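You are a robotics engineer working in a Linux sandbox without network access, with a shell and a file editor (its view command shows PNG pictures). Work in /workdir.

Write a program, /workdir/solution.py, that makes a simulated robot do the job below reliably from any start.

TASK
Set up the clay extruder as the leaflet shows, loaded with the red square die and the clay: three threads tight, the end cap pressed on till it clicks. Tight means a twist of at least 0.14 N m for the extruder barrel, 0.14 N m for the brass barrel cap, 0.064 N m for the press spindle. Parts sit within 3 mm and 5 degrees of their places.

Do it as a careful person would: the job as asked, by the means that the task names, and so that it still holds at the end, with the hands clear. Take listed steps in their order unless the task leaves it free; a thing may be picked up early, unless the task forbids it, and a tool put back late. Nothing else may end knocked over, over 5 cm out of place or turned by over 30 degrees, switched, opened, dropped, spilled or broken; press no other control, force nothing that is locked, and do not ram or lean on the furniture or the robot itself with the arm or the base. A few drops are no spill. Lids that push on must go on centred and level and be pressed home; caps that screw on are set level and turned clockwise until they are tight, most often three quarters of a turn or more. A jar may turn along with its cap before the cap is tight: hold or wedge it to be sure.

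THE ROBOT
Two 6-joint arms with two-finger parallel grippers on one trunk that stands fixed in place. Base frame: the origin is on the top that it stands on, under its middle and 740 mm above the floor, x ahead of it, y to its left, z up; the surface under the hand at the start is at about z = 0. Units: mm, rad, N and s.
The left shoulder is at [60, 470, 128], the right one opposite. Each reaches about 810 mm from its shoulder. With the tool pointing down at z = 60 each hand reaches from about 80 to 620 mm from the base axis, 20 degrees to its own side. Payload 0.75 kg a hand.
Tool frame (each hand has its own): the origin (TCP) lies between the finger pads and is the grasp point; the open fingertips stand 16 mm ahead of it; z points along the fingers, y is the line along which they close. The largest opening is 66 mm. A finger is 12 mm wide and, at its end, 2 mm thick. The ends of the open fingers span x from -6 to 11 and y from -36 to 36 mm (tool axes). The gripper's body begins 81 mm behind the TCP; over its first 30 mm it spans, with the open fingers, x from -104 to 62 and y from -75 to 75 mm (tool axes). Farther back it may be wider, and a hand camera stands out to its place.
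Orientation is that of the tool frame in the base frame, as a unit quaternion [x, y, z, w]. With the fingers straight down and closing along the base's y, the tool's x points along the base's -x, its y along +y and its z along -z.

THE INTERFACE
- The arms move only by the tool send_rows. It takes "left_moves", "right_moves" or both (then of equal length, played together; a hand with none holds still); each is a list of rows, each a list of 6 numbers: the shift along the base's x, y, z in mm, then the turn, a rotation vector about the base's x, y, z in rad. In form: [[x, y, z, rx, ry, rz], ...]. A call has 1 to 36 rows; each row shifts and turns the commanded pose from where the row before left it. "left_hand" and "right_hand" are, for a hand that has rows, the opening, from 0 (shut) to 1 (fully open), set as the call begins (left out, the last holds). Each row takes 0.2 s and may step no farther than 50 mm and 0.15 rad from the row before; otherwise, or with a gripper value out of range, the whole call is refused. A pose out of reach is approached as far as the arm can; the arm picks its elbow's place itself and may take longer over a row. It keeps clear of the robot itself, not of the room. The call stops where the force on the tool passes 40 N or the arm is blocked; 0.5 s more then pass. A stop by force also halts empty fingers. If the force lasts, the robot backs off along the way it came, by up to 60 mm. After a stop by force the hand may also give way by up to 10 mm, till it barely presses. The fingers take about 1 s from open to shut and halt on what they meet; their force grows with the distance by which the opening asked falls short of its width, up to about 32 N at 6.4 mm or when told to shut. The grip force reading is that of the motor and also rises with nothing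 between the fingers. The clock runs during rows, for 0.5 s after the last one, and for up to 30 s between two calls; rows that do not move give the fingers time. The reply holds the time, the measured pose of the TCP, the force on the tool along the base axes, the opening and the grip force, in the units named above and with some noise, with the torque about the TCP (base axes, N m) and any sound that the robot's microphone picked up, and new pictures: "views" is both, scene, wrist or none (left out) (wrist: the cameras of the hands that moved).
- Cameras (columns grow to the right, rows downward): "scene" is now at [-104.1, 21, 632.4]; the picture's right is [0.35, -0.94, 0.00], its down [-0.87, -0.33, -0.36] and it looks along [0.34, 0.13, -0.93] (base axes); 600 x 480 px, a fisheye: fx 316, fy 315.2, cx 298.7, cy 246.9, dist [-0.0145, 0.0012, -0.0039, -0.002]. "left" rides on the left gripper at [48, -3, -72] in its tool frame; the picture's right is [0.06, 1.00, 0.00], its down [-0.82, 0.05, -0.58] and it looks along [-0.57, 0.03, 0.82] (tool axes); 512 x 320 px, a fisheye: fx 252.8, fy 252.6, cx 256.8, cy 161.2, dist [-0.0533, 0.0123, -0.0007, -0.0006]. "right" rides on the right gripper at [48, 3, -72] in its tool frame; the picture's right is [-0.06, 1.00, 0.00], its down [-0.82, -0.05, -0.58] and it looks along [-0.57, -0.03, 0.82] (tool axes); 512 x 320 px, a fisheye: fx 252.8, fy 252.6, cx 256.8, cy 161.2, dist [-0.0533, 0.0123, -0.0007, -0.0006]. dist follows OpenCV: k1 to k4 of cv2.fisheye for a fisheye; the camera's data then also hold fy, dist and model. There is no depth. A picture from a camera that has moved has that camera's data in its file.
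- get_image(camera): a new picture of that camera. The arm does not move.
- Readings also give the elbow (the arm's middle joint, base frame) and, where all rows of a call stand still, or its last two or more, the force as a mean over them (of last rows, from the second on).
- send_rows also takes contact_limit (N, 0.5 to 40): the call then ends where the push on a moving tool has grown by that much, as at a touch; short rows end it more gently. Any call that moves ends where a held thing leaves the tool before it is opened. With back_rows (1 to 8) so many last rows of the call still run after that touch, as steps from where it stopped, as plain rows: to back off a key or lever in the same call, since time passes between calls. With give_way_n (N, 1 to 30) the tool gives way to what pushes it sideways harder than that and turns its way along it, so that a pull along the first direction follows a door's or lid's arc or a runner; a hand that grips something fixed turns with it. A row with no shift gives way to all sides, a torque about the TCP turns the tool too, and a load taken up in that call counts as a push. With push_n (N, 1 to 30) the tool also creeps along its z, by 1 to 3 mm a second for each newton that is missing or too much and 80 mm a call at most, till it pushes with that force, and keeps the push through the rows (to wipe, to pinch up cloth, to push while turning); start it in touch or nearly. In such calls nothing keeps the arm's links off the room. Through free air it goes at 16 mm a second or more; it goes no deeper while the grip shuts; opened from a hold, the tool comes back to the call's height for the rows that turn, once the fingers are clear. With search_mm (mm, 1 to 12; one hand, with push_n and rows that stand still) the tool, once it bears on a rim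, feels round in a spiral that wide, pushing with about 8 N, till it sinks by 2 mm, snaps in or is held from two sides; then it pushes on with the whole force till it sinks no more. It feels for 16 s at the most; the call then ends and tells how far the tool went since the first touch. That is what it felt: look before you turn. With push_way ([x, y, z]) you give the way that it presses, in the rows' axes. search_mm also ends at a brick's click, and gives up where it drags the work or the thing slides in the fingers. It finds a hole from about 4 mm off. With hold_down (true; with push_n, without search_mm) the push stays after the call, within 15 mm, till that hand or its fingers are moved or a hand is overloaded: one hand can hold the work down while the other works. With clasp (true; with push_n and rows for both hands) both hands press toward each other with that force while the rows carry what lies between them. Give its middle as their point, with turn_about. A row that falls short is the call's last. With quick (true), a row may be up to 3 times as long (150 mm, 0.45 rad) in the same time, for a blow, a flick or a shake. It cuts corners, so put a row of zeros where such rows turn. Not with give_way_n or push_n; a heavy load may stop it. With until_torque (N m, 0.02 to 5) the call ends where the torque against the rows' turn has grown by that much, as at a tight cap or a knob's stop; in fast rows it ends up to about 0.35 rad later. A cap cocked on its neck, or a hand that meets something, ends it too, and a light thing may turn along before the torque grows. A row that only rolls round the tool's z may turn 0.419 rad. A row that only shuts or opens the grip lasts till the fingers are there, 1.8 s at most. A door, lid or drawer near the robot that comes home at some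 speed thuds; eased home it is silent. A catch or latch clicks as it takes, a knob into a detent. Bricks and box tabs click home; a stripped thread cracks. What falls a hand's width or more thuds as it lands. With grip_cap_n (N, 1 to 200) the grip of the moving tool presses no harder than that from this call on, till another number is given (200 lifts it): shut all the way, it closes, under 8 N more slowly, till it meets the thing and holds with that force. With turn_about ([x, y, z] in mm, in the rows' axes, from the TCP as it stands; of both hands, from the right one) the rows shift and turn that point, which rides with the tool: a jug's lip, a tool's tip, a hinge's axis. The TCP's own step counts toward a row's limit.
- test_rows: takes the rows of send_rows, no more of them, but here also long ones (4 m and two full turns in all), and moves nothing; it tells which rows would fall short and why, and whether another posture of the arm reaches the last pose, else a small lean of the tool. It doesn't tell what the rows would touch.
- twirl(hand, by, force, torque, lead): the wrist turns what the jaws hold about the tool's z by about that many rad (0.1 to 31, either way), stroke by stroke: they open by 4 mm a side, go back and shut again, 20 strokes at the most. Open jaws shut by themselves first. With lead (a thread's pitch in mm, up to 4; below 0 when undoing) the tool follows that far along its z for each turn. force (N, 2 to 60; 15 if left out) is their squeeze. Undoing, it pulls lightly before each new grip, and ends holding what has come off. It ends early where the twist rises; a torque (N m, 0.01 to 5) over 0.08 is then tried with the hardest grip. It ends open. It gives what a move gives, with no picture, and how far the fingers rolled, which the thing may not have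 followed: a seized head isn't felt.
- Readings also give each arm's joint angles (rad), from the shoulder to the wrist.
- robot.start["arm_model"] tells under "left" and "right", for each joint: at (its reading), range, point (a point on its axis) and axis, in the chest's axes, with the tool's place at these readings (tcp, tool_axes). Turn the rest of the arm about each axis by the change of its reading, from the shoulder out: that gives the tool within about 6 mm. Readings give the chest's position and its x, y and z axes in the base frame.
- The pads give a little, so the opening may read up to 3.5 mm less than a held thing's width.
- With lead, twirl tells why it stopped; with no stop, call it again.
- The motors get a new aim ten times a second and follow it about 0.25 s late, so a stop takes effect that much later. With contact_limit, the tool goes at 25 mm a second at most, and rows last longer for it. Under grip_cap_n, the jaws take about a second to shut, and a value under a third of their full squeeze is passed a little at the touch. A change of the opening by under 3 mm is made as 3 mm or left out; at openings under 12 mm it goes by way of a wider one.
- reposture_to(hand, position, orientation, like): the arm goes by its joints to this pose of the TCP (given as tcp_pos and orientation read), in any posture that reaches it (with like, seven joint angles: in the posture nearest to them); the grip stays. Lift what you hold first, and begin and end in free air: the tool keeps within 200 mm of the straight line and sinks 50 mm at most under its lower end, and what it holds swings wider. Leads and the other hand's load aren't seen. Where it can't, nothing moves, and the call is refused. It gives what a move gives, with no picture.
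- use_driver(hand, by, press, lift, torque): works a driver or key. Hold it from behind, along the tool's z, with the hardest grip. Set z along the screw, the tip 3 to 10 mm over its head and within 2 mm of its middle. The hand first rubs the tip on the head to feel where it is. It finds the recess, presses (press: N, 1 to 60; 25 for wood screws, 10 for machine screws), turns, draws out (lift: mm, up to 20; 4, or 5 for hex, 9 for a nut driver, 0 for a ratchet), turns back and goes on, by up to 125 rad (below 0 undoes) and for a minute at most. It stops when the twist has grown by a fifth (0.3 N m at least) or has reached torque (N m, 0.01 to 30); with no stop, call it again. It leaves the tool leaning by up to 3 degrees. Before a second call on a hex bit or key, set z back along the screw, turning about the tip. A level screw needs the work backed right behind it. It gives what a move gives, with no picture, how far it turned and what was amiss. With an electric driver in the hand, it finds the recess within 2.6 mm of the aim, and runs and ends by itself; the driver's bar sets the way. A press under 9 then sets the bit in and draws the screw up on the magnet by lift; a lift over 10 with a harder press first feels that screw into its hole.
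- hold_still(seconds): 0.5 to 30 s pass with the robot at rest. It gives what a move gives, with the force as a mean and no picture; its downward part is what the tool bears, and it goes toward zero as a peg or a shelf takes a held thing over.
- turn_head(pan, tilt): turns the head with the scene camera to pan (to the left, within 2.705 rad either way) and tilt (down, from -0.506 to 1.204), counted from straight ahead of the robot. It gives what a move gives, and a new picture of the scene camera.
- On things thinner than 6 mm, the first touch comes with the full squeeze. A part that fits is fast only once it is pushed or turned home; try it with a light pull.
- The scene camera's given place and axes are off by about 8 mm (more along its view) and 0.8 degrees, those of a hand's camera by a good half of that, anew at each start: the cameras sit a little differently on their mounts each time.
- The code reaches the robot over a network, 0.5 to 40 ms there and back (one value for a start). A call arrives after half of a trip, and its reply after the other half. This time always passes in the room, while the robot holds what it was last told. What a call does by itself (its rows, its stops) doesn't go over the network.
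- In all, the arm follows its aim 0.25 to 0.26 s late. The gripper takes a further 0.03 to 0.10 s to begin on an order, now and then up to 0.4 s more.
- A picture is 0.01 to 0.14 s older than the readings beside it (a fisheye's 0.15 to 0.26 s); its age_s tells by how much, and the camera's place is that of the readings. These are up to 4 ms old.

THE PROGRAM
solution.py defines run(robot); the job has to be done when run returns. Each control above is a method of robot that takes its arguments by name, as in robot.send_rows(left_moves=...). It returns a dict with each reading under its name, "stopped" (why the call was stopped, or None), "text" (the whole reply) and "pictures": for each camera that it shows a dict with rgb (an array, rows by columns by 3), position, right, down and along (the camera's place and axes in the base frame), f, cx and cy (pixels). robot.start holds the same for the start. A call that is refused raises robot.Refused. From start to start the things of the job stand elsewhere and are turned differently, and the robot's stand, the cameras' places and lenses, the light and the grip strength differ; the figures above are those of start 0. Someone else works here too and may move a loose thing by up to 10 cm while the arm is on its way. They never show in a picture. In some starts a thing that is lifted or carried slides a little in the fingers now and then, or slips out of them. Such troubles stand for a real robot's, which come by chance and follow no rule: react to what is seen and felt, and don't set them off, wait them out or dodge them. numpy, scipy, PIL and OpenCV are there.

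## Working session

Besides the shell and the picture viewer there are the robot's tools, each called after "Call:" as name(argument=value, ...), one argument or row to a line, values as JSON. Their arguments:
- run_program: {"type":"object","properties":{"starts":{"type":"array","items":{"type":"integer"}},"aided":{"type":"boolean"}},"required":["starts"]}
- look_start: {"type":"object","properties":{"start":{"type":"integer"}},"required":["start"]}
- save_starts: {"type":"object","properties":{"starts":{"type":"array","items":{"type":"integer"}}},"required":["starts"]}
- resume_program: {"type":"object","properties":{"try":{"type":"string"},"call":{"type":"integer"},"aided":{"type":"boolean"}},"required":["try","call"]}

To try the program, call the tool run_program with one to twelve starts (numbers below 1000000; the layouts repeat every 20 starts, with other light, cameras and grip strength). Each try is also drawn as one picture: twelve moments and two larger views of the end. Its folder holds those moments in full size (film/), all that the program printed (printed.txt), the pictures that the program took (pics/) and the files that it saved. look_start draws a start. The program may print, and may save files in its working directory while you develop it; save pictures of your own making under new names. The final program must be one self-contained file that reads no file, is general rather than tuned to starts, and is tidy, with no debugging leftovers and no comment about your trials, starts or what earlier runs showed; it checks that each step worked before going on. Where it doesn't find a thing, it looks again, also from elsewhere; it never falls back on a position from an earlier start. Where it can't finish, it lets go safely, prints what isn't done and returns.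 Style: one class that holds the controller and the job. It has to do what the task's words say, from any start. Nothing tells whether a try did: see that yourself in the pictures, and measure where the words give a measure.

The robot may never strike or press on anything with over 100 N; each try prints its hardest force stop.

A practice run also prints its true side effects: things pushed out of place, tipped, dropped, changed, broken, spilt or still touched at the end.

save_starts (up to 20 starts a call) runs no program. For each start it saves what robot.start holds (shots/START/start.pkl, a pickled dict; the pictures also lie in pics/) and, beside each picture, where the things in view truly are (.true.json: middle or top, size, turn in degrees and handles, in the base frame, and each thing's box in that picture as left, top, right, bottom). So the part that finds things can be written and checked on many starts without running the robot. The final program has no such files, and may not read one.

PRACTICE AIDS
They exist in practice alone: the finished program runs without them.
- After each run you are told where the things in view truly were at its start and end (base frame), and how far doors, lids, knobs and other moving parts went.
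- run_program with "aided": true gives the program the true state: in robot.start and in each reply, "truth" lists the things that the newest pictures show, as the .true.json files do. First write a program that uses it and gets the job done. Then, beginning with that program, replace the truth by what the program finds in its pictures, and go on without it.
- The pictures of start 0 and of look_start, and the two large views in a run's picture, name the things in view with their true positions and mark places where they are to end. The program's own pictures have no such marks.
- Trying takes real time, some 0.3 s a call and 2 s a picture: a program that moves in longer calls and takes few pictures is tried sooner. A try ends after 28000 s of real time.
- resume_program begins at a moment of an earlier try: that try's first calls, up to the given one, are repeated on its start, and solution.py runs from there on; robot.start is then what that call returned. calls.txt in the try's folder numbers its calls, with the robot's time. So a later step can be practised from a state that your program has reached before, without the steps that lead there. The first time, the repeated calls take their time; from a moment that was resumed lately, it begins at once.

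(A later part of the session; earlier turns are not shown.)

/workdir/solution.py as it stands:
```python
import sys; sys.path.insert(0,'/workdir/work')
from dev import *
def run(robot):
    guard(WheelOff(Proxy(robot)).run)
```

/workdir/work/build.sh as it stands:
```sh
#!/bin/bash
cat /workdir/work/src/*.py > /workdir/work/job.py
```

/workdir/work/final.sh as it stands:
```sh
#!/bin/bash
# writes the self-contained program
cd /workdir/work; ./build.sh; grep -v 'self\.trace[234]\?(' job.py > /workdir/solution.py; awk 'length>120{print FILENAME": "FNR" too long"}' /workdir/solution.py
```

Call:
run_program(
  starts=[341,343,346,348,352,357],
  aided=true,
)

```text
start 341: the program ran to its end; ended at 1162 s after 617 calls; force stops 0; side effects: none; picture: runs/057_start341/film.png
truly, at the start (base frame, mm): catch tray middle [144.0, 117.0, 9.0], turned 73.0 degrees; square die middle [208.0, -134.0, 9.0], turned -69.0 degrees; terracotta clay roll middle [415.0, 202.0, 25.0], turned -61.0 degrees; piston middle [442.0, 137.0, 16.0], turned 45.0 degrees; hand wheel middle [484.0, -289.0, 7.0], turned 161.0 degrees; extruder barrel middle [341.0, 272.0, 44.0], turned 76.0 degrees; brass barrel cap middle [147.0, -333.0, 18.0], turned 125.0 degrees; press spindle middle [445.0, -102.0, 51.0], turned -84.0 degrees; end cap middle [126.0, -131.0, 8.0], turned -121.0 degrees; round die middle [250.0, 180.0, 9.0], turned -90.0 degrees; spindle block middle [445.0, -102.0, 16.0], turned -84.0 degrees; leaflet middle [626.0, 91.0, 133.0], turned -91.0 degrees; triangle die middle [250.0, 320.0, 9.0], turned -90.0 degrees
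truly, at the end (base frame, mm): catch tray middle [320.0, -21.0, 17.0], turned 90.0 degrees; piston middle [350.0, -20.0, 144.0], turned 31.0 degrees; hand wheel middle [350.0, -20.0, 235.0], turned -172.0 degrees; extruder barrel middle [350.0, -20.0, 104.0], turned 80.0 degrees; brass barrel cap middle [350.0, -20.0, 157.0], turned 154.0 degrees; press spindle middle [350.0, -20.0, 207.0], turned -53.0 degrees; end cap middle [350.0, -20.0, 250.0], turned -140.0 degrees; triangle die middle [250.0, 320.0, 9.0], turned -90.0 degrees; round die middle [250.0, 180.0, 9.0], turned -90.0 degrees; spindle block middle [445.0, -103.0, 16.0], turned -84.0 degrees
The extruder is set up.

start 343: the program ran to its end; ended at 1260 s after 692 calls; force stops 0; side effects: none; picture: runs/057_start343/film.png
truly, at the start (base frame, mm): catch tray middle [188.0, 175.0, 9.0], turned 18.0 degrees; square die middle [391.0, 212.0, 9.0], turned -61.0 degrees; terracotta clay roll middle [454.0, 61.0, 25.0], turned 78.0 degrees; piston middle [169.0, -58.0, 16.0], turned 50.0 degrees; hand wheel middle [490.0, -275.0, 7.0], turned -99.0 degrees; extruder barrel middle [454.0, 408.0, 44.0], turned 38.0 degrees; brass barrel cap middle [141.0, -322.0, 18.0], turned -40.0 degrees; press spindle middle [400.0, -35.0, 51.0], turned -120.0 degrees; end cap middle [436.0, -165.0, 8.0], turned -2.0 degrees; spindle block middle [400.0, -35.0, 16.0], turned -120.0 degrees; round die middle [250.0, 280.0, 9.0], turned -90.0 degrees; leaflet middle [639.0, 129.0, 133.0], turned -88.0 degrees; triangle die middle [250.0, 420.0, 9.0], turned -90.0 degrees
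truly, at the end (base frame, mm): catch tray middle [320.0, 80.0, 17.0], turned 90.0 degrees; hand wheel middle [350.0, 80.0, 235.0], turned -17.0 degrees; extruder barrel middle [350.0, 80.0, 104.0], turned 78.0 degrees; brass barrel cap middle [350.0, 80.0, 157.0], turned 89.0 degrees; press spindle middle [350.0, 80.0, 207.0], turned -78.0 degrees; end cap middle [350.0, 80.0, 250.0], turned 50.0 degrees; triangle die middle [250.0, 420.0, 9.0], turned -90.0 degrees; round die middle [250.0, 280.0, 9.0], turned -90.0 degrees; spindle block middle [401.0, -35.0, 16.0], turned -120.0 degrees
The extruder is set up.

start 346: the program ran to its end; ended at 1231 s after 636 calls; force stops 0; side effects: none; picture: runs/057_start346/film.png
truly, at the start (base frame, mm): catch tray middle [339.0, 213.0, 9.0], turned 167.0 degrees; square die middle [193.0, 384.0, 9.0], turned 63.0 degrees; terracotta clay roll middle [237.0, 296.0, 25.0], turned -158.0 degrees; piston middle [95.0, -214.0, 16.0], turned -163.0 degrees; hand wheel middle [199.0, -371.0, 7.0], turned 172.0 degrees; extruder barrel middle [400.0, 18.0, 44.0], turned -86.0 degrees; brass barrel cap middle [235.0, 105.0, 18.0], turned -162.0 degrees; press spindle middle [237.0, -160.0, 51.0], turned -93.0 degrees; end cap middle [230.0, -242.0, 8.0], turned -150.0 degrees; spindle block middle [237.0, -160.0, 16.0], turned -93.0 degrees; round die middle [150.0, 180.0, 9.0], turned -90.0 degrees; leaflet middle [554.0, 16.0, 133.0], turned -92.0 degrees; triangle die middle [150.0, 320.0, 9.0], turned -90.0 degrees
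truly, at the end (base frame, mm): catch tray middle [220.0, -20.0, 17.0], turned -90.0 degrees; hand wheel middle [250.0, -20.0, 235.0], turned -16.0 degrees; extruder barrel middle [250.0, -20.0, 104.0], turned -55.0 degrees; brass barrel cap middle [250.0, -20.0, 157.0], turned -120.0 degrees; press spindle middle [250.0, -20.0, 207.0], turned -16.0 degrees; end cap middle [250.0, -20.0, 250.0], turned -135.0 degrees; triangle die middle [150.0, 320.0, 9.0], turned -90.0 degrees; spindle block middle [237.0, -161.0, 16.0], turned -93.0 degrees; celadon glaze jar middle [610.0, 480.0, 43.0], turned -110.0 degrees; round die middle [150.0, 180.0, 9.0], turned -90.0 degrees
The extruder is set up.

start 348: the program ran to its end; ended at 1112 s after 581 calls; force stops 0; side effects: none; picture: runs/057_start348/film.png
truly, at the start (base frame, mm): catch tray middle [271.0, 225.0, 9.0], turned -16.0 degrees; square die middle [112.0, 350.0, 9.0], turned -125.0 degrees; terracotta clay roll middle [34.0, 114.0, 25.0], turned -25.0 degrees; piston middle [107.0, 203.0, 16.0], turned -167.0 degrees; hand wheel middle [117.0, -265.0, 7.0], turned 73.0 degrees; extruder barrel middle [308.0, 449.0, 44.0], turned -176.0 degrees; brass barrel cap middle [347.0, -136.0, 18.0], turned 127.0 degrees; press spindle middle [231.0, -104.0, 51.0], turned -90.0 degrees; end cap middle [51.0, -104.0, 8.0], turned -13.0 degrees; leaflet middle [526.0, 94.0, 133.0], turned -86.0 degrees; spindle block middle [231.0, -104.0, 16.0], turned -90.0 degrees; round die middle [150.0, 280.0, 9.0], turned -90.0 degrees; triangle die middle [150.0, 420.0, 9.0], turned -90.0 degrees
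truly, at the end (base frame, mm): catch tray middle [220.0, 81.0, 17.0], turned 90.0 degrees; hand wheel middle [250.0, 80.0, 235.0], turned 161.0 degrees; extruder barrel middle [250.0, 80.0, 104.0], turned -167.0 degrees; brass barrel cap middle [250.0, 80.0, 157.0], turned -173.0 degrees; press spindle middle [250.0, 80.0, 207.0], turned -20.0 degrees; end cap middle [250.0, 80.0, 250.0], turned 27.0 degrees; triangle die middle [150.0, 420.0, 9.0], turned -90.0 degrees; round die middle [150.0, 280.0, 9.0], turned -90.0 degrees; spindle block middle [231.0, -104.0, 16.0], turned -90.0 degrees; leaflet middle [526.0, 94.0, 133.0], turned -86.0 degrees; celadon glaze jar middle [610.0, 580.0, 43.0], turned -110.0 degrees
The extruder is set up.

start 352: the program ran to its end; ended at 1316 s after 698 calls; force stops 0; side effects: none; picture: runs/057_start352/film.png
truly, at the start (base frame, mm): catch tray middle [199.0, 175.0, 9.0], turned -89.0 degrees; square die middle [-26.0, 134.0, 9.0], turned -45.0 degrees; terracotta clay roll middle [368.0, 217.0, 25.0], turned 88.0 degrees; piston middle [334.0, -210.0, 16.0], turned 96.0 degrees; hand wheel middle [382.0, -100.0, 7.0], turned -177.0 degrees; extruder barrel middle [73.0, 98.0, 44.0], turned 97.0 degrees; brass barrel cap middle [40.0, -250.0, 18.0], turned 80.0 degrees; press spindle middle [185.0, -84.0, 51.0], turned -102.0 degrees; end cap middle [191.0, -329.0, 8.0], turned -41.0 degrees; leaflet middle [503.0, 179.0, 133.0], turned -88.0 degrees; spindle block middle [185.0, -84.0, 16.0], turned -102.0 degrees; round die middle [150.0, 280.0, 9.0], turned -90.0 degrees; triangle die middle [150.0, 420.0, 9.0], turned -90.0 degrees
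truly, at the end (base frame, mm): catch tray middle [220.0, 80.0, 17.0], turned -90.0 degrees; hand wheel middle [250.0, 80.0, 235.0], turned -151.0 degrees; extruder barrel middle [250.0, 80.0, 104.0], turned -156.0 degrees; brass barrel cap middle [250.0, 80.0, 157.0], turned -4.0 degrees; press spindle middle [250.0, 80.0, 207.0], turned -30.0 degrees; end cap middle [250.0, 80.0, 250.0], turned -104.0 degrees; triangle die middle [150.0, 420.0, 9.0], turned -90.0 degrees; round die middle [150.0, 280.0, 9.0], turned -90.0 degrees; leaflet middle [503.0, 179.0, 133.0], turned -88.0 degrees; spindle block middle [185.0, -84.0, 16.0], turned -102.0 degrees; celadon glaze jar middle [610.0, 580.0, 43.0], turned -110.0 degrees
The extruder is set up.

start 357: the program ran to its end; ended at 1272 s after 681 calls; force stops 0; side effects: none; picture: runs/057_start357/film.png
truly, at the start (base frame, mm): catch tray middle [328.0, 171.0, 9.0], turned 88.0 degrees; square die middle [126.0, 319.0, 9.0], turned 9.0 degrees; terracotta clay roll middle [189.0, 236.0, 25.0], turned -87.0 degrees; piston middle [437.0, 39.0, 16.0], turned 4.0 degrees; hand wheel middle [405.0, -325.0, 7.0], turned 58.0 degrees; extruder barrel middle [448.0, 362.0, 44.0], turned 23.0 degrees; brass barrel cap middle [163.0, -255.0, 18.0], turned 155.0 degrees; press spindle middle [256.0, -25.0, 51.0], turned -92.0 degrees; end cap middle [422.0, -246.0, 8.0], turned -175.0 degrees; spindle block middle [256.0, -25.0, 16.0], turned -92.0 degrees; leaflet middle [600.0, 90.0, 133.0], turned -88.0 degrees; round die middle [250.0, 280.0, 9.0], turned -90.0 degrees; triangle die middle [250.0, 420.0, 9.0], turned -90.0 degrees
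truly, at the end (base frame, mm): catch tray middle [320.0, 80.0, 17.0], turned 90.0 degrees; hand wheel middle [350.0, 80.0, 235.0], turned 164.0 degrees; extruder barrel middle [350.0, 80.0, 104.0], turned 52.0 degrees; brass barrel cap middle [350.0, 80.0, 157.0], turned -103.0 degrees; press spindle middle [350.0, 80.0, 207.0], turned -18.0 degrees; end cap middle [350.0, 80.0, 250.0], turned -105.0 degrees; triangle die middle [250.0, 420.0, 9.0], turned -90.0 degrees; round die middle [250.0, 280.0, 9.0], turned -90.0 degrees; spindle block middle [255.0, -24.0, 16.0], turned -92.0 degrees
The extruder is set up.
```

```bash
cd /workdir/work && cp -r src src_old14 && ./final.sh && cp ../solution.py final_v5.py && cd /workdir && python3 -c "import solution; print('ok')" && wc -l solution.py && grep -n "trace\|open(\|pickle\|truth" solution.py | head; awk 'length>120' solution.py | wc -l; grep "TURNED\|HEX\|SETBACK" /workdir/runs/057_*/log.txt | head -50
```

```text
ok
2081 solution.py
0
/workdir/runs/057_start341/log.txt:[550] TURNED -5.972256059523906
/workdir/runs/057_start341/log.txt:[555] HEX wheel -5.0 -178.0 -53.0 believed [39]
/workdir/runs/057_start341/log.txt:[575] HEX wheel 1.0 -172.0 -53.0 believed [39]
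/workdir/runs/057_start341/log.txt:[612] HEX end cap 1.0 -172.0 -53.0 believed [9, 39]
/workdir/runs/057_start343/log.txt:[108] SETBACK  the die is not where it was < advance advance take take examine
/workdir/runs/057_start343/log.txt:[121] SETBACK  the die is not where it was < advance advance take take examine
/workdir/runs/057_start343/log.txt:[594] TURNED 7.417795469353678
/workdir/runs/057_start343/log.txt:[599] HEX wheel 7.0 -11.0 -78.0 believed [72]
/workdir/runs/057_start343/log.txt:[618] HEX wheel 1.0 -17.0 -78.0 believed [72]
/workdir/runs/057_start343/log.txt:[687] HEX end cap 1.0 -17.0 -78.0 believed [163, 72]
/workdir/runs/057_start346/log.txt:[279] SETBACK  the cap has slipped out of the fingers < advance advance pick rise glide follow follow send
/workdir/runs/057_start346/log.txt:[297] SETBACK  the cap is not where it seemed to be < advance advance identify identify
/workdir/runs/057_start346/log.txt:[548] TURNED -6.241340697344848
/workdir/runs/057_start346/log.txt:[553] HEX wheel -5.0 -21.0 -16.0 believed [-165]
/workdir/runs/057_start346/log.txt:[574] HEX wheel 0.0 -16.0 -16.0 believed [-165]
/workdir/runs/057_start346/log.txt:[614] HEX end cap 0.0 -16.0 -16.0 believed [164, -165]
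/workdir/runs/057_start348/log.txt:[212] SETBACK  the clay is not where it was < advance advance pick take take examine
/workdir/runs/057_start348/log.txt:[516] TURNED -3.877277658216983
/workdir/runs/057_start348/log.txt:[521] HEX wheel -2.0 158.0 -20.0 believed [71]
/workdir/runs/057_start348/log.txt:[543] HEX wheel 1.0 161.0 -20.0 believed [71]
/workdir/runs/057_start348/log.txt:[576] HEX end cap 1.0 161.0 -20.0 believed [-19, 71]
/workdir/runs/057_start352/log.txt:[84] SETBACK  the tray has slipped out of the fingers < advance advance deliver bring carry hover travel glide follow follow send
/workdir/runs/057_start352/log.txt:[598] TURNED 6.1051785987581475
/workdir/runs/057_start352/log.txt:[603] HEX wheel 6.0 -144.0 -30.0 believed [180]
/workdir/runs/057_start352/log.txt:[627] HEX wheel -1.0 -151.0 -30.0 believed [180]
/workdir/runs/057_start352/log.txt:[678] HEX end cap -1.0 -151.0 -30.0 believed [30, 180]
/workdir/runs/057_start357/log.txt:[272] SETBACK  the cap has slipped out of the fingers < advance advance set_aside carry hover travel glide follow follow send
/workdir/runs/057_start357/log.txt:[557] TURNED -4.0394450182251775
/workdir/runs/057_start357/log.txt:[562] HEX wheel -3.0 159.0 -18.0 believed [72]
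/workdir/runs/057_start357/log.txt:[584] HEX wheel 2.0 164.0 -18.0 believed [72]
/workdir/runs/057_start357/log.txt:[652] HEX end cap 2.0 164.0 -18.0 believed [164, 72]
```

Call:
run_program(
  starts=[360,361,362,363,364,365,366,367,368,369,370,371],
)

```text
start 360: the program ran to its end; ended at 1225 s after 651 calls; force stops 0; side effects: none; picture: runs/058_start360/film.png
truly, at the start (base frame, mm): catch tray middle [354.0, 218.0, 9.0], turned -155.0 degrees; square die middle [488.0, 328.0, 9.0], turned -71.0 degrees; terracotta clay roll middle [33.0, 147.0, 25.0], turned 127.0 degrees; piston middle [124.0, 51.0, 16.0], turned -53.0 degrees; hand wheel middle [221.0, -119.0, 7.0], turned -129.0 degrees; extruder barrel middle [344.0, 399.0, 44.0], turned 6.0 degrees; brass barrel cap middle [275.0, 95.0, 18.0], turned 75.0 degrees; press spindle middle [322.0, -168.0, 51.0], turned -82.0 degrees; end cap middle [205.0, -241.0, 8.0], turned 87.0 degrees; spindle block middle [322.0, -168.0, 16.0], turned -82.0 degrees; round die middle [250.0, 180.0, 9.0], turned -90.0 degrees; triangle die middle [250.0, 320.0, 9.0], turned -90.0 degrees; leaflet middle [610.0, 28.0, 133.0], turned -93.0 degrees
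truly, at the end (base frame, mm): catch tray middle [320.0, -21.0, 17.0], turned -90.0 degrees; piston middle [350.0, -20.0, 144.0], turned -76.0 degrees; hand wheel middle [350.0, -20.0, 235.0], turned -107.0 degrees; extruder barrel middle [350.0, -20.0, 104.0], turned -12.0 degrees; brass barrel cap middle [350.0, -20.0, 157.0], turned 114.0 degrees; press spindle middle [350.0, -20.0, 207.0], turned -46.0 degrees; end cap middle [350.0, -20.0, 250.0], turned 97.0 degrees; triangle die middle [250.0, 320.0, 9.0], turned -90.0 degrees; spindle block middle [322.0, -168.0, 16.0], turned -82.0 degrees; round die middle [250.0, 180.0, 9.0], turned -90.0 degrees
Setback: the tray is not where it was.
The extruder is set up.

start 361: the program ran to its end; ended at 1103 s after 582 calls; force stops 0; side effects: none; picture: runs/058_start361/film.png
truly, at the start (base frame, mm): catch tray middle [144.0, 117.0, 9.0], turned 73.0 degrees; square die middle [208.0, -134.0, 9.0], turned -69.0 degrees; terracotta clay roll middle [415.0, 202.0, 25.0], turned -61.0 degrees; piston middle [442.0, 137.0, 16.0], turned 45.0 degrees; hand wheel middle [484.0, -289.0, 7.0], turned 161.0 degrees; extruder barrel middle [341.0, 272.0, 44.0], turned 76.0 degrees; brass barrel cap middle [147.0, -333.0, 18.0], turned 125.0 degrees; press spindle middle [445.0, -102.0, 51.0], turned -84.0 degrees; end cap middle [126.0, -131.0, 8.0], turned -121.0 degrees; round die middle [250.0, 180.0, 9.0], turned -90.0 degrees; spindle block middle [445.0, -102.0, 16.0], turned -84.0 degrees; leaflet middle [626.0, 91.0, 133.0], turned -91.0 degrees; triangle die middle [250.0, 320.0, 9.0], turned -90.0 degrees
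truly, at the end (base frame, mm): catch tray middle [320.0, -20.0, 17.0], turned 90.0 degrees; piston middle [350.0, -21.0, 144.0], turned 37.0 degrees; hand wheel middle [350.0, -20.0, 235.0], turned -166.0 degrees; extruder barrel middle [350.0, -20.0, 104.0], turned 80.0 degrees; brass barrel cap middle [350.0, -20.0, 157.0], turned 156.0 degrees; press spindle middle [350.0, -20.0, 207.0], turned -48.0 degrees; end cap middle [350.0, -20.0, 250.0], turned -127.0 degrees; triangle die middle [250.0, 320.0, 9.0], turned -90.0 degrees; round die middle [250.0, 180.0, 9.0], turned -90.0 degrees; spindle block middle [445.0, -102.0, 16.0], turned -84.0 degrees
The extruder is set up.

start 362: the program ran to its end; ended at 1201 s after 637 calls; force stops 0; side effects: none; picture: runs/058_start362/film.png
truly, at the start (base frame, mm): catch tray middle [206.0, -172.0, 9.0], turned -8.0 degrees; square die middle [271.0, 28.0, 9.0], turned 152.0 degrees; terracotta clay roll middle [454.0, 225.0, 25.0], turned 162.0 degrees; piston middle [68.0, -163.0, 16.0], turned -148.0 degrees; hand wheel middle [336.0, -472.0, 7.0], turned 95.0 degrees; extruder barrel middle [322.0, 112.0, 44.0], turned -39.0 degrees; brass barrel cap middle [343.0, -271.0, 18.0], turned 112.0 degrees; press spindle middle [308.0, -177.0, 51.0], turned -67.0 degrees; end cap middle [482.0, -386.0, 8.0], turned -137.0 degrees; spindle block middle [308.0, -177.0, 16.0], turned -67.0 degrees; triangle die middle [250.0, 270.0, 9.0], turned -90.0 degrees; celadon glaze jar middle [710.0, 430.0, 43.0], turned -110.0 degrees
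truly, at the end (base frame, mm): catch tray middle [320.0, -69.0, 17.0], turned -90.0 degrees; terracotta clay roll middle [351.0, -69.0, 103.0], turned 132.0 degrees; piston middle [350.0, -70.0, 144.0], turned 177.0 degrees; hand wheel middle [350.0, -70.0, 235.0], turned 116.0 degrees; extruder barrel middle [350.0, -70.0, 104.0], turned 14.0 degrees; brass barrel cap middle [350.0, -70.0, 157.0], turned -144.0 degrees; press spindle middle [350.0, -70.0, 207.0], turned -6.0 degrees; end cap middle [350.0, -70.0, 250.0], turned -98.0 degrees; triangle die middle [250.0, 270.0, 9.0], turned -90.0 degrees; spindle block middle [308.0, -178.0, 16.0], turned -66.0 degrees; round die middle [250.0, 130.0, 9.0], turned -90.0 degrees
Setback: the spindle does not go in.
Setback: the spindle does not go in.
The extruder is set up.

start 363: the program ran to its end; ended at 1199 s after 639 calls; force stops 0; side effects: none; picture: runs/058_start363/film.png
truly, at the start (base frame, mm): catch tray middle [188.0, 175.0, 9.0], turned 18.0 degrees; square die middle [391.0, 212.0, 9.0], turned -61.0 degrees; terracotta clay roll middle [454.0, 61.0, 25.0], turned 78.0 degrees; piston middle [169.0, -59.0, 16.0], turned 50.0 degrees; hand wheel middle [490.0, -275.0, 7.0], turned -99.0 degrees; extruder barrel middle [455.0, 408.0, 44.0], turned 38.0 degrees; brass barrel cap middle [141.0, -322.0, 18.0], turned -40.0 degrees; press spindle middle [400.0, -35.0, 51.0], turned -120.0 degrees; end cap middle [436.0, -165.0, 8.0], turned -2.0 degrees; spindle block middle [400.0, -35.0, 16.0], turned -120.0 degrees; round die middle [250.0, 280.0, 9.0], turned -90.0 degrees; leaflet middle [639.0, 128.0, 133.0], turned -88.0 degrees
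truly, at the end (base frame, mm): catch tray middle [320.0, 79.0, 17.0], turned 90.0 degrees; hand wheel middle [350.0, 79.0, 235.0], turned -17.0 degrees; extruder barrel middle [350.0, 80.0, 104.0], turned 74.0 degrees; brass barrel cap middle [350.0, 80.0, 157.0], turned 71.0 degrees; press spindle middle [350.0, 80.0, 207.0], turned -76.0 degrees; end cap middle [350.0, 80.0, 250.0], turned 49.0 degrees; triangle die middle [250.0, 420.0, 9.0], turned -90.0 degrees; round die middle [250.0, 280.0, 9.0], turned -90.0 degrees; spindle block middle [400.0, -34.0, 16.0], turned -120.0 degrees
Setback: the spindle does not go in.
The extruder is set up.

start 364: the program ran to its end; ended at 1154 s after 614 calls; force stops 0; side effects: none; picture: runs/058_start364/film.png
truly, at the start (base frame, mm): catch tray middle [285.0, 173.0, 9.0], turned 17.0 degrees; square die middle [377.0, 194.0, 9.0], turned -54.0 degrees; terracotta clay roll middle [459.0, 300.0, 25.0], turned 59.0 degrees; piston middle [407.0, 96.0, 16.0], turned 14.0 degrees; hand wheel middle [350.0, -329.0, 7.0], turned -8.0 degrees; extruder barrel middle [43.0, 106.0, 44.0], turned 166.0 degrees; brass barrel cap middle [134.0, -65.0, 18.0], turned 89.0 degrees; press spindle middle [250.0, -147.0, 51.0], turned -109.0 degrees; end cap middle [114.0, -291.0, 8.0], turned 61.0 degrees; spindle block middle [250.0, -147.0, 16.0], turned -109.0 degrees; round die middle [200.0, 180.0, 9.0], turned -90.0 degrees; leaflet middle [608.0, 5.0, 133.0], turned -88.0 degrees; triangle die middle [200.0, 320.0, 9.0], turned -90.0 degrees
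truly, at the end (base frame, mm): catch tray middle [270.0, -20.0, 17.0], turned 90.0 degrees; hand wheel middle [300.0, -19.0, 235.0], turned -4.0 degrees; extruder barrel middle [300.0, -20.0, 104.0], turned -120.0 degrees; brass barrel cap middle [300.0, -20.0, 157.0], turned 148.0 degrees; press spindle middle [300.0, -20.0, 207.0], turned -65.0 degrees; end cap middle [300.0, -20.0, 250.0], turned 15.0 degrees; triangle die middle [200.0, 320.0, 9.0], turned -90.0 degrees; spindle block middle [249.0, -148.0, 16.0], turned -109.0 degrees; round die middle [200.0, 180.0, 9.0], turned -90.0 degrees; celadon glaze jar middle [660.0, 480.0, 43.0], turned -110.0 degrees
The extruder is set up.

start 365: the program ran to its end; ended at 1450 s after 756 calls; force stops 0; side effects: none; picture: runs/058_start365/film.png
truly, at the start (base frame, mm): catch tray middle [397.0, 242.0, 9.0], turned -27.0 degrees; square die middle [171.0, -46.0, 9.0], turned 99.0 degrees; terracotta clay roll middle [341.0, 54.0, 25.0], turned 77.0 degrees; piston middle [233.0, -316.0, 16.0], turned 40.0 degrees; hand wheel middle [274.0, -409.0, 7.0], turned -162.0 degrees; extruder barrel middle [442.0, -84.0, 44.0], turned 119.0 degrees; brass barrel cap middle [156.0, -170.0, 18.0], turned -123.0 degrees; press spindle middle [337.0, -193.0, 51.0], turned -64.0 degrees; end cap middle [456.0, 47.0, 8.0], turned -168.0 degrees; round die middle [250.0, 130.0, 9.0], turned -90.0 degrees; spindle block middle [337.0, -193.0, 16.0], turned -64.0 degrees; triangle die middle [250.0, 270.0, 9.0], turned -90.0 degrees; leaflet middle [626.0, 39.0, 133.0], turned -99.0 degrees
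truly, at the end (base frame, mm): catch tray middle [320.0, -71.0, 17.0], turned 90.0 degrees; hand wheel middle [350.0, -69.0, 235.0], turned -140.0 degrees; extruder barrel middle [350.0, -70.0, 104.0], turned 178.0 degrees; brass barrel cap middle [350.0, -70.0, 157.0], turned -78.0 degrees; press spindle middle [350.0, -70.0, 207.0], turned 39.0 degrees; end cap middle [350.0, -70.0, 250.0], turned 99.0 degrees; triangle die middle [250.0, 270.0, 9.0], turned -90.0 degrees; spindle block middle [338.0, -193.0, 16.0], turned -64.0 degrees; round die middle [250.0, 130.0, 9.0], turned -90.0 degrees
Setback: the die does not go in.
Setback: the barrel is not where it was.
Setback: the spindle is not where it was.
Setback: the spindle does not go in.
Setback: the end cap does not go in.
The extruder is set up.

start 366: the program ran to its end; ended at 1043 s after 532 calls; force stops 0; side effects: none; picture: runs/058_start366/film.png
truly, at the start (base frame, mm): catch tray middle [339.0, 213.0, 9.0], turned 167.0 degrees; square die middle [193.0, 384.0, 9.0], turned 63.0 degrees; terracotta clay roll middle [237.0, 296.0, 25.0], turned -158.0 degrees; piston middle [95.0, -214.0, 16.0], turned -163.0 degrees; hand wheel middle [198.0, -371.0, 7.0], turned 172.0 degrees; extruder barrel middle [400.0, 18.0, 44.0], turned -86.0 degrees; brass barrel cap middle [235.0, 105.0, 18.0], turned -162.0 degrees; press spindle middle [237.0, -160.0, 51.0], turned -93.0 degrees; end cap middle [230.0, -243.0, 8.0], turned -150.0 degrees; spindle block middle [237.0, -160.0, 16.0], turned -93.0 degrees; round die middle [150.0, 180.0, 9.0], turned -90.0 degrees; leaflet middle [554.0, 16.0, 133.0], turned -92.0 degrees; triangle die middle [150.0, 320.0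, 9.0], turned -90.0 degrees
truly, at the end (base frame, mm): catch tray middle [220.0, -21.0, 17.0], turned -90.0 degrees; hand wheel middle [250.0, -20.0, 235.0], turned -26.0 degrees; extruder barrel middle [250.0, -20.0, 104.0], turned -16.0 degrees; brass barrel cap middle [250.0, -20.0, 157.0], turned -118.0 degrees; press spindle middle [250.0, -20.0, 207.0], turned -24.0 degrees; end cap middle [250.0, -20.0, 250.0], turned -135.0 degrees; triangle die middle [150.0, 320.0, 9.0], turned -90.0 degrees; spindle block middle [237.0, -161.0, 16.0], turned -93.0 degrees; round die middle [150.0, 180.0, 9.0], turned -90.0 degrees; celadon glaze jar middle [610.0, 480.0, 43.0], turned -110.0 degrees
The extruder is set up.

start 367: the program ran to its end; ended at 1173 s after 611 calls; force stops 0; side effects: none; picture: runs/058_start367/film.png
truly, at the start (base frame, mm): catch tray middle [174.0, 62.0, 9.0], turned -178.0 degrees; square die middle [403.0, 356.0, 9.0], turned 36.0 degrees; terracotta clay roll middle [397.0, 125.0, 25.0], turned -157.0 degrees; piston middle [186.0, -129.0, 16.0], turned -165.0 degrees; hand wheel middle [456.0, -395.0, 7.0], turned 28.0 degrees; extruder barrel middle [314.0, 100.0, 44.0], turned -104.0 degrees; brass barrel cap middle [59.0, -165.0, 18.0], turned -163.0 degrees; press spindle middle [396.0, -166.0, 51.0], turned -88.0 degrees; end cap middle [288.0, -199.0, 8.0], turned -21.0 degrees; round die middle [250.0, 180.0, 9.0], turned -90.0 degrees; spindle block middle [396.0, -166.0, 16.0], turned -88.0 degrees; leaflet middle [584.0, -104.0, 133.0], turned -86.0 degrees; triangle die middle [250.0, 320.0, 9.0], turned -90.0 degrees
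truly, at the end (base frame, mm): catch tray middle [320.0, -21.0, 17.0], turned -90.0 degrees; terracotta clay roll middle [351.0, -20.0, 103.0], turned -172.0 degrees; piston middle [350.0, -19.0, 144.0], turned 180.0 degrees; hand wheel middle [350.0, -20.0, 235.0], turned 77.0 degrees; extruder barrel middle [350.0, -20.0, 104.0], turned -74.0 degrees; brass barrel cap middle [350.0, -20.0, 157.0], turned -155.0 degrees; press spindle middle [350.0, -20.0, 207.0], turned -46.0 degrees; end cap middle [350.0, -20.0, 250.0], turned -40.0 degrees; triangle die middle [250.0, 320.0, 9.0], turned -90.0 degrees; spindle block middle [395.0, -166.0, 16.0], turned -88.0 degrees; round die middle [250.0, 180.0, 9.0], turned -90.0 degrees; leaflet middle [584.0, -104.0, 133.0], turned -86.0 degrees
Setback: the wheel does not go in.
The extruder is set up.

start 368: the program ran to its end; ended at 1136 s after 569 calls; force stops 0; side effects: none; picture: runs/058_start368/film.png
truly, at the start (base frame, mm): catch tray middle [271.0, 225.0, 9.0], turned -16.0 degrees; square die middle [112.0, 350.0, 9.0], turned -125.0 degrees; terracotta clay roll middle [34.0, 114.0, 25.0], turned -25.0 degrees; piston middle [107.0, 203.0, 16.0], turned -167.0 degrees; hand wheel middle [117.0, -265.0, 7.0], turned 73.0 degrees; extruder barrel middle [308.0, 449.0, 44.0], turned -176.0 degrees; brass barrel cap middle [347.0, -136.0, 18.0], turned 127.0 degrees; press spindle middle [231.0, -104.0, 51.0], turned -90.0 degrees; end cap middle [51.0, -104.0, 8.0], turned -13.0 degrees; leaflet middle [526.0, 95.0, 133.0], turned -86.0 degrees; spindle block middle [231.0, -104.0, 16.0], turned -90.0 degrees; round die middle [150.0, 280.0, 9.0], turned -90.0 degrees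; triangle die middle [150.0, 420.0, 9.0], turned -90.0 degrees
truly, at the end (base frame, mm): catch tray middle [220.0, 79.0, 17.0], turned 90.0 degrees; hand wheel middle [250.0, 80.0, 235.0], turned 161.0 degrees; extruder barrel middle [250.0, 80.0, 104.0], turned -164.0 degrees; brass barrel cap middle [250.0, 80.0, 157.0], turned -173.0 degrees; press spindle middle [250.0, 80.0, 207.0], turned -20.0 degrees; end cap middle [250.0, 80.0, 250.0], turned 28.0 degrees; triangle die middle [150.0, 420.0, 9.0], turned -90.0 degrees; round die middle [150.0, 280.0, 9.0], turned -90.0 degrees; spindle block middle [231.0, -101.0, 16.0], turned -90.0 degrees; leaflet middle [526.0, 95.0, 133.0], turned -86.0 degrees; celadon glaze jar middle [610.0, 580.0, 43.0], turned -110.0 degrees
Setback: the die is not where it was.
The extruder is set up.

start 369: the program ran to its end; ended at 1288 s after 671 calls; force stops 0; side effects: none; picture: runs/058_start369/film.png
truly, at the start (base frame, mm): catch tray middle [359.0, 196.0, 9.0], turned -113.0 degrees; square die middle [255.0, 424.0, 9.0], turned 168.0 degrees; terracotta clay roll middle [114.0, 295.0, 25.0], turned 95.0 degrees; piston middle [136.0, 184.0, 16.0], turned 70.0 degrees; hand wheel middle [335.0, -240.0, 7.0], turned 127.0 degrees; extruder barrel middle [405.0, -74.0, 44.0], turned 157.0 degrees; brass barrel cap middle [112.0, 46.0, 18.0], turned 95.0 degrees; press spindle middle [237.0, -155.0, 51.0], turned -110.0 degrees; end cap middle [232.0, -228.0, 8.0], turned -55.0 degrees; spindle block middle [237.0, -155.0, 16.0], turned -110.0 degrees; leaflet middle [577.0, -66.0, 133.0], turned -93.0 degrees; round die middle [200.0, 230.0, 9.0], turned -90.0 degrees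; triangle die middle [200.0, 370.0, 9.0], turned -90.0 degrees
truly, at the end (base frame, mm): catch tray middle [270.0, 29.0, 17.0], turned -90.0 degrees; hand wheel middle [300.0, 30.0, 235.0], turned -128.0 degrees; extruder barrel middle [300.0, 30.0, 104.0], turned -158.0 degrees; brass barrel cap middle [300.0, 30.0, 157.0], turned -179.0 degrees; press spindle middle [300.0, 30.0, 207.0], turned -69.0 degrees; end cap middle [300.0, 30.0, 250.0], turned -15.0 degrees; triangle die middle [200.0, 370.0, 9.0], turned -90.0 degrees; round die middle [200.0, 230.0, 9.0], turned -90.0 degrees; spindle block middle [237.0, -155.0, 16.0], turned -110.0 degrees; celadon glaze jar middle [660.0, 530.0, 43.0], turned -110.0 degrees
Setback: the end cap does not go in.
The extruder is set up.

start 370: the program ran to its end; ended at 1139 s after 603 calls; force stops 1, the hardest at 40 N; side effects: none; picture: runs/058_start370/film.png
truly, at the start (base frame, mm): catch tray middle [433.0, -44.0, 9.0], turned 164.0 degrees; square die middle [160.0, 245.0, 9.0], turned -97.0 degrees; terracotta clay roll middle [437.0, 242.0, 25.0], turned 41.0 degrees; piston middle [452.0, 115.0, 16.0], turned 172.0 degrees; hand wheel middle [118.0, -123.0, 7.0], turned 128.0 degrees; extruder barrel middle [298.0, 159.0, 44.0], turned -73.0 degrees; brass barrel cap middle [415.0, -299.0, 18.0], turned 70.0 degrees; press spindle middle [290.0, -155.0, 51.0], turned -77.0 degrees; end cap middle [167.0, -21.0, 8.0], turned -100.0 degrees; spindle block middle [290.0, -155.0, 16.0], turned -77.0 degrees; round die middle [250.0, 230.0, 9.0], turned -90.0 degrees; triangle die middle [250.0, 370.0, 9.0], turned -90.0 degrees; leaflet middle [662.0, 25.0, 133.0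], turned -89.0 degrees
truly, at the end (base frame, mm): catch tray middle [320.0, 31.0, 17.0], turned 90.0 degrees; hand wheel middle [350.0, 30.0, 235.0], turned 147.0 degrees; extruder barrel middle [350.0, 30.0, 104.0], turned -2.0 degrees; brass barrel cap middle [350.0, 30.0, 157.0], turned 129.0 degrees; press spindle middle [350.0, 30.0, 207.0], turned -36.0 degrees; end cap middle [350.0, 30.0, 250.0], turned -94.0 degrees; triangle die middle [250.0, 370.0, 9.0], turned -90.0 degrees; round die middle [250.0, 230.0, 9.0], turned -90.0 degrees; spindle block middle [289.0, -155.0, 16.0], turned -77.0 degrees
Setback: the spindle does not go in.
The extruder is set up.

start 371: the program ran to its end; ended at 1096 s after 560 calls; force stops 0; side effects: none; picture: runs/058_start371/film.png
truly, at the start (base frame, mm): catch tray middle [353.0, 241.0, 9.0], turned 28.0 degrees; square die middle [-24.0, 240.0, 9.0], turned 99.0 degrees; terracotta clay roll middle [246.0, 207.0, 25.0], turned 28.0 degrees; piston middle [104.0, -8.0, 16.0], turned -1.0 degrees; hand wheel middle [253.0, -281.0, 7.0], turned 177.0 degrees; extruder barrel middle [363.0, 75.0, 44.0], turned 175.0 degrees; brass barrel cap middle [97.0, -231.0, 18.0], turned -121.0 degrees; press spindle middle [302.0, -98.0, 51.0], turned -102.0 degrees; end cap middle [278.0, -12.0, 8.0], turned 173.0 degrees; spindle block middle [302.0, -98.0, 16.0], turned -102.0 degrees; leaflet middle [530.0, 61.0, 133.0], turned -88.0 degrees; round die middle [150.0, 280.0, 9.0], turned -90.0 degrees; triangle die middle [150.0, 420.0, 9.0], turned -90.0 degrees
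truly, at the end (base frame, mm): catch tray middle [220.0, 79.0, 17.0], turned 90.0 degrees; hand wheel middle [250.0, 80.0, 235.0], turned -103.0 degrees; extruder barrel middle [250.0, 80.0, 104.0], turned -124.0 degrees; brass barrel cap middle [250.0, 80.0, 157.0], turned -40.0 degrees; press spindle middle [250.0, 80.0, 207.0], turned -43.0 degrees; end cap middle [250.0, 80.0, 250.0], turned 169.0 degrees; triangle die middle [150.0, 420.0, 9.0], turned -90.0 degrees; round die middle [150.0, 280.0, 9.0], turned -90.0 degrees; spindle block middle [302.0, -97.0, 16.0], turned -102.0 degrees; celadon glaze jar middle [610.0, 580.0, 43.0], turned -110.0 degrees; leaflet middle [530.0, 61.0, 133.0], turned -88.0 degrees
The extruder is set up.
```

```bash
cd /workdir/runs && ls 058_start370 058_start370/film | head -40; head -c 1500 058_start370/calls.txt; echo; tail -n 25 058_start370/calls.txt | cut -c1-260; cat 058_start370/printed.txt
```

```text
058_start370:
calls.txt
film
film.png
pics
printed.txt
solution.py

058_start370/film:
00_0s.png
01_35s.png
02_82s.png
03_121s.png
04_178s.png
05_246s.png
06_396s.png
07_546s.png
08_720s.png
09_846s.png
10_989s.png
11_1139s.png
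1 1.2 s send_rows
2 1.9 s send_rows
3 3.0 s send_rows
4 3.7 s send_rows
5 6.9 s send_rows
6 7.6 s reposture_to
7 10.5 s send_rows
8 11.2 s reposture_to
9 12.5 s turn_head
10 12.6 s get_image
11 20.9 s send_rows
12 21.6 s send_rows
13 23.2 s send_rows
14 24.0 s send_rows
15 25.3 s send_rows
16 26.1 s send_rows
17 29.5 s send_rows
18 30.3 s send_rows
19 35.4 s send_rows
20 36.1 s send_rows
21 42.8 s send_rows
22 43.5 s send_rows
23 46.2 s send_rows
24 46.9 s send_rows
25 48.2 s send_rows
26 49.0 s send_rows
27 50.0 s send_rows
28 50.7 s send_rows
29 52.1 s send_rows
30 52.8 s send_rows
31 56.6 s send_rows
32 60.4 s send_rows
33 61.1 s send_rows
34 67.6 s send_rows
35 68.3 s send_rows
36 75.6 s send_rows
37 76.3 s send_rows
38 82.0 s send_rows
39 82.8 s send_rows
40 86.4 s send_rows
41 86.5 s test_rows
42 87.2 s send_rows
43 91.5 s send_rows
44 92.3 s send_rows
45 92.7 s test_rows
46 93.8 s send_rows
47 94.9 s send_rows
48 95.7 s send_rows
49 96.0 s test_rows
50 96.7 s send_rows
51 98.1 s send_rows
52 99.6 s send_rows
53 100.9 s send_rows
54 102.6 s send_rows
55 108.3 s send_rows
56 109.1 s send_rows
57 111.2 s send_rows
58 111.9 s send_rows
59 113.4 s send_rows
60 114.1 s send_rows
61 117.4 s send_rows
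62 118.5 s send_rows
63 119.4 s send_rows
64 121.1 s send_rows
65 124.2 s send_rows
66 124.2 s test_rows
67 125.0 s send_rows
68 128.9 s send_rows
69 129.6 s send_rows
70 130.2 s test_rows
71 130.9 s send_rows
72 132.1 s send_rows
73 132.8 s send_rows
74 133.6 s test_rows
75 134.
579 1102.6 s send_rows
580 1104.3 s send_rows
581 1105.7 s send_rows
582 1107.0 s send_rows
583 1108.3 s send_rows
584 1109.7 s send_rows
585 1111.0 s send_rows
586 1112.3 s send_rows
587 1114.4 s send_rows
588 1118.8 s send_rows
589 1120.7 s send_rows
590 1121.4 s send_rows
591 1123.1 s send_rows
592 1124.6 s send_rows
593 1125.7 s send_rows
594 1126.6 s send_rows
595 1128.4 s send_rows
596 1130.0 s send_rows
597 1131.2 s send_rows
598 1131.9 s send_rows
599 1133.2 s send_rows
600 1134.0 s send_rows
601 1137.1 s send_rows
602 1138.2 s send_rows
603 1139.0 s send_rows
Setback: the spindle does not go in.
The extruder is set up.
```

View /workdir/runs/058_start370/film.png

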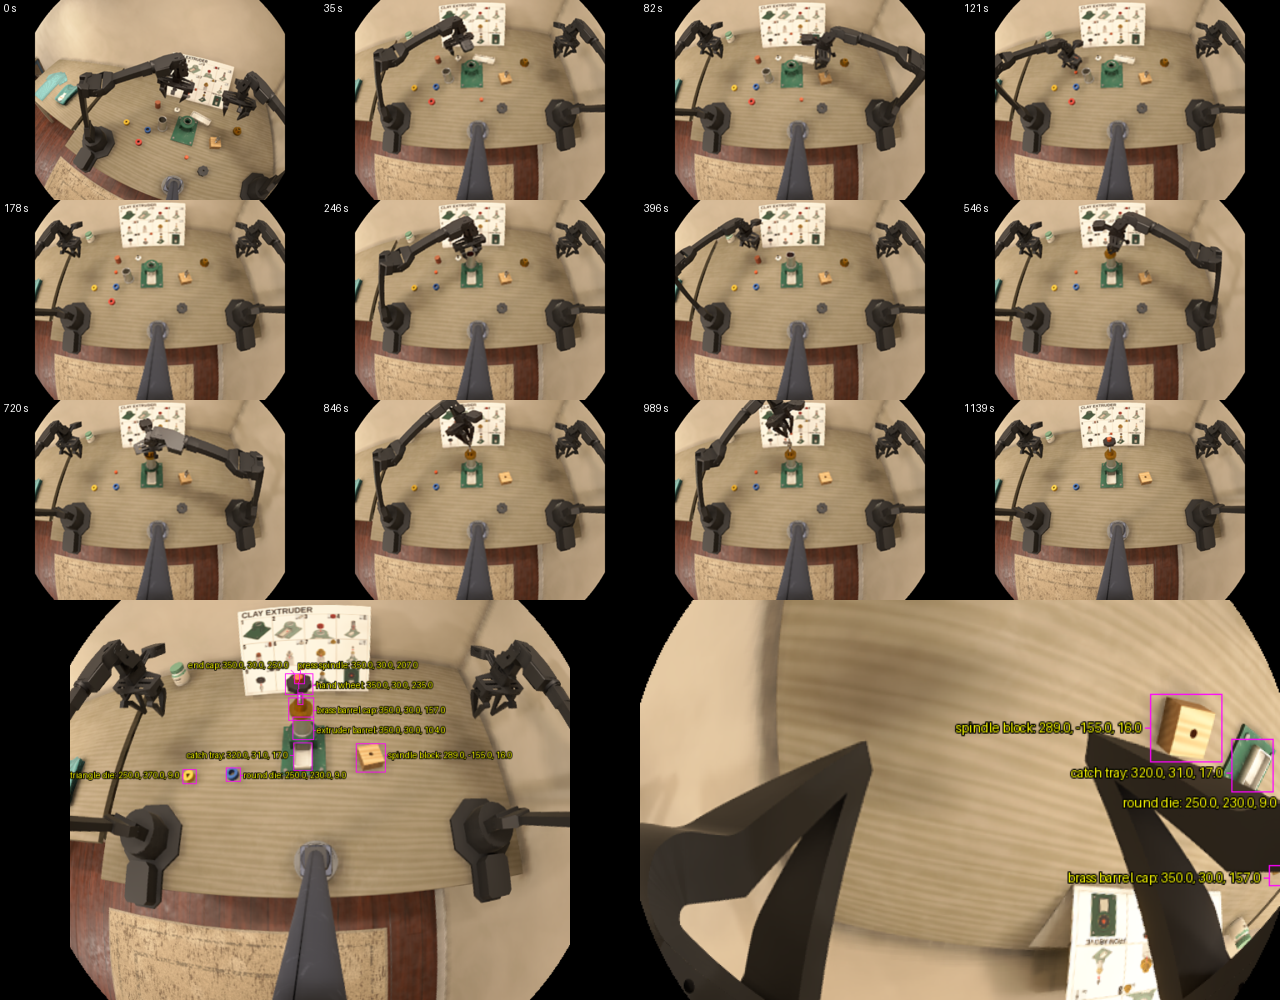

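```bash
cd /workdir/runs && python3 - <<'E'
from PIL import Image, ImageDraw
import glob
ims=[]
for s in range(360,372):
    f=sorted(glob.glob(f'058_start{s}/film/11_*.png'))[0]
    im=Image.open(f).convert('RGB')
    w,h=im.size
    im=im.crop((int(w*.12),0,int(w*.88),int(h*.66))).resize((456,317))
    ImageDraw.Draw(im).text((4,4),str(s),fill=(255,255,0))
    ims.append(im)
M=Image.new('RGB',(456*3,317*4))
for i,im in enumerate(ims): M.paste(im,((i%3)*456,(i//3)*317))
M.save('/workdir/work/ends58.png')
E
cd /workdir && cmp solution.py work/final_v5.py && cmp solution.py runs/058_start370/solution.py; grep -n "    def \|^class \|^def " solution.py | awk '{printf "%s %s; ", $1, $3}' | sed 's/(self[^;]*;/;/g' | fold -w 200
```

```text
22:def 0,; 29:def angle):; 40:def y=0.0,; 44:def ; 48:def ; 52:def ; 56:def ; 60:def height):; 64:def ; 68:def points):; 72:def ; 77:def ; 81:def other):; 86:def after):; 91:def period=TURN):; 95:def 
; 99:def step):; 106:def low,; 110:def high,; 115:def low,; 119:def x1,; 123:def height):; 128:def radius,; 133:def half_width,; 140:def height,; 148:def eye,; 152: shares(length):; 156: line(start,; 
184:def ; 191:def points,; 219:def points):; 236:def points):; 243:def patch,; 295:def *holds):; 317:def tip):; 323:def where):; 328:def where):; 334:def where):; 342:def upset):; 356:def where,; 364:
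def ; 371:def ; 376:def width,; 417:def yaw=0.0):; 422:def yaw=0.0):; 427:def tip,; 434:def tip):; 448:def ; 454:def ; 468:def points):; 476:def pixels,; 481:def frame,; 492:def pixels):; 496:def afte
r):; 503:def ; 515:def thing):; 521:def frame,; 532:def frame,; 554:def blur):; 565:def frame,; 576:def solids,; 591:def pixels,; 608:def state):; 615:def solids,; 640:def solids,; 657:def thing,; 710
:def joints):; 720:def tools):; 732:def margin=0.0):; 736:def ; 743:def way):; 750:def tilt):; 755:def azimuth,; 761:def height):; 767:def ; 772:def opening):; 780:def ; 786:def mount,; 794:def ; 805:
class ; 808: __init__; 829: new_arm; 843: other; 846: posture; 850: opening; 853: tool; 859: postures; 863: balls; 875: stack; 880: mounted; 887: things; 896: body; 901: supports; 906: obstacles; 915:
 clearance; 924: load; 934: aim(arm,; 938: send; 954: follow; 977: falls_short; 983: lag; 988: glide; 999: relax; 1007: line; 1017: rise; 1023: settle; 1042: leg; 1049: travel; 1056: shortfall(first,;
 1062: detours(joints,; 1068: length(way):; 1088: park; 1098: set_fingers; 1104: bare_view; 1108: hand_view; 1119: head_view; 1136: cover(view,; 1141: register; 1147: place(state):; 1158: learn(view,;
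 1163: fit_mount; 1175: sight_stand; 1182: viewpoints; 1198: look_round; 1213: calibrate; 1224: measure; 1237: find_lean; 1248: turned_right(view,; 1258: possible; 1268: distrust; 1272: seek; 1284: no
te; 1300: recognise; 1317: sunk; 1324: unrest; 1329: identify; 1342: put; 1353: suppose_in_block; 1359: forget; 1373: find_leaflet; 1387: survey; 1406: loose; 1411: missing; 1414: search; 1427: pick_c
osts; 1440: seat_yaws; 1446: nearest_yaw; 1449: seat_costs; 1460: fitting_costs; 1466: spots; 1484: aside_costs; 1490: standing_grasps; 1500: righting_grasps; 1509: plans; 1535: plan; 1538: handiest; 
1543: choose; 1563: hover; 1570: examine; 1592: close_on; 1597: take; 1625: pick; 1630: check_grip; 1640: held(state):; 1643: place(state):; 1646: guess(doubt,; 1663: carry; 1673: bring; 1687: let_go;
 1695: free_spot; 1712: set_aside; 1726: held_at; 1730: holding_at; 1734: descend; 1745: pass_rim; 1751: lower; 1771: is_down; 1777: slide; 1795: strokes; 1804: regrip; 1820: screw; 1831: height(angle
):; 1853: press; 1862: shows_colour; 1874: suppose_on_extruder; 1879: sight_hexagon; 1890: inspect; 1917: install; 1934: free_hand; 1955: put_down; 1963: withdraw; 1969: take_stock; 1985: nearest_arm;
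 1988: in_the_way; 1998: deliver; 2006: advance; 2028: fit_part; 2044: check_tray; 2050: tidy; 2057: persist; 2064: setback; 2067: run; 2080:def ; 
```

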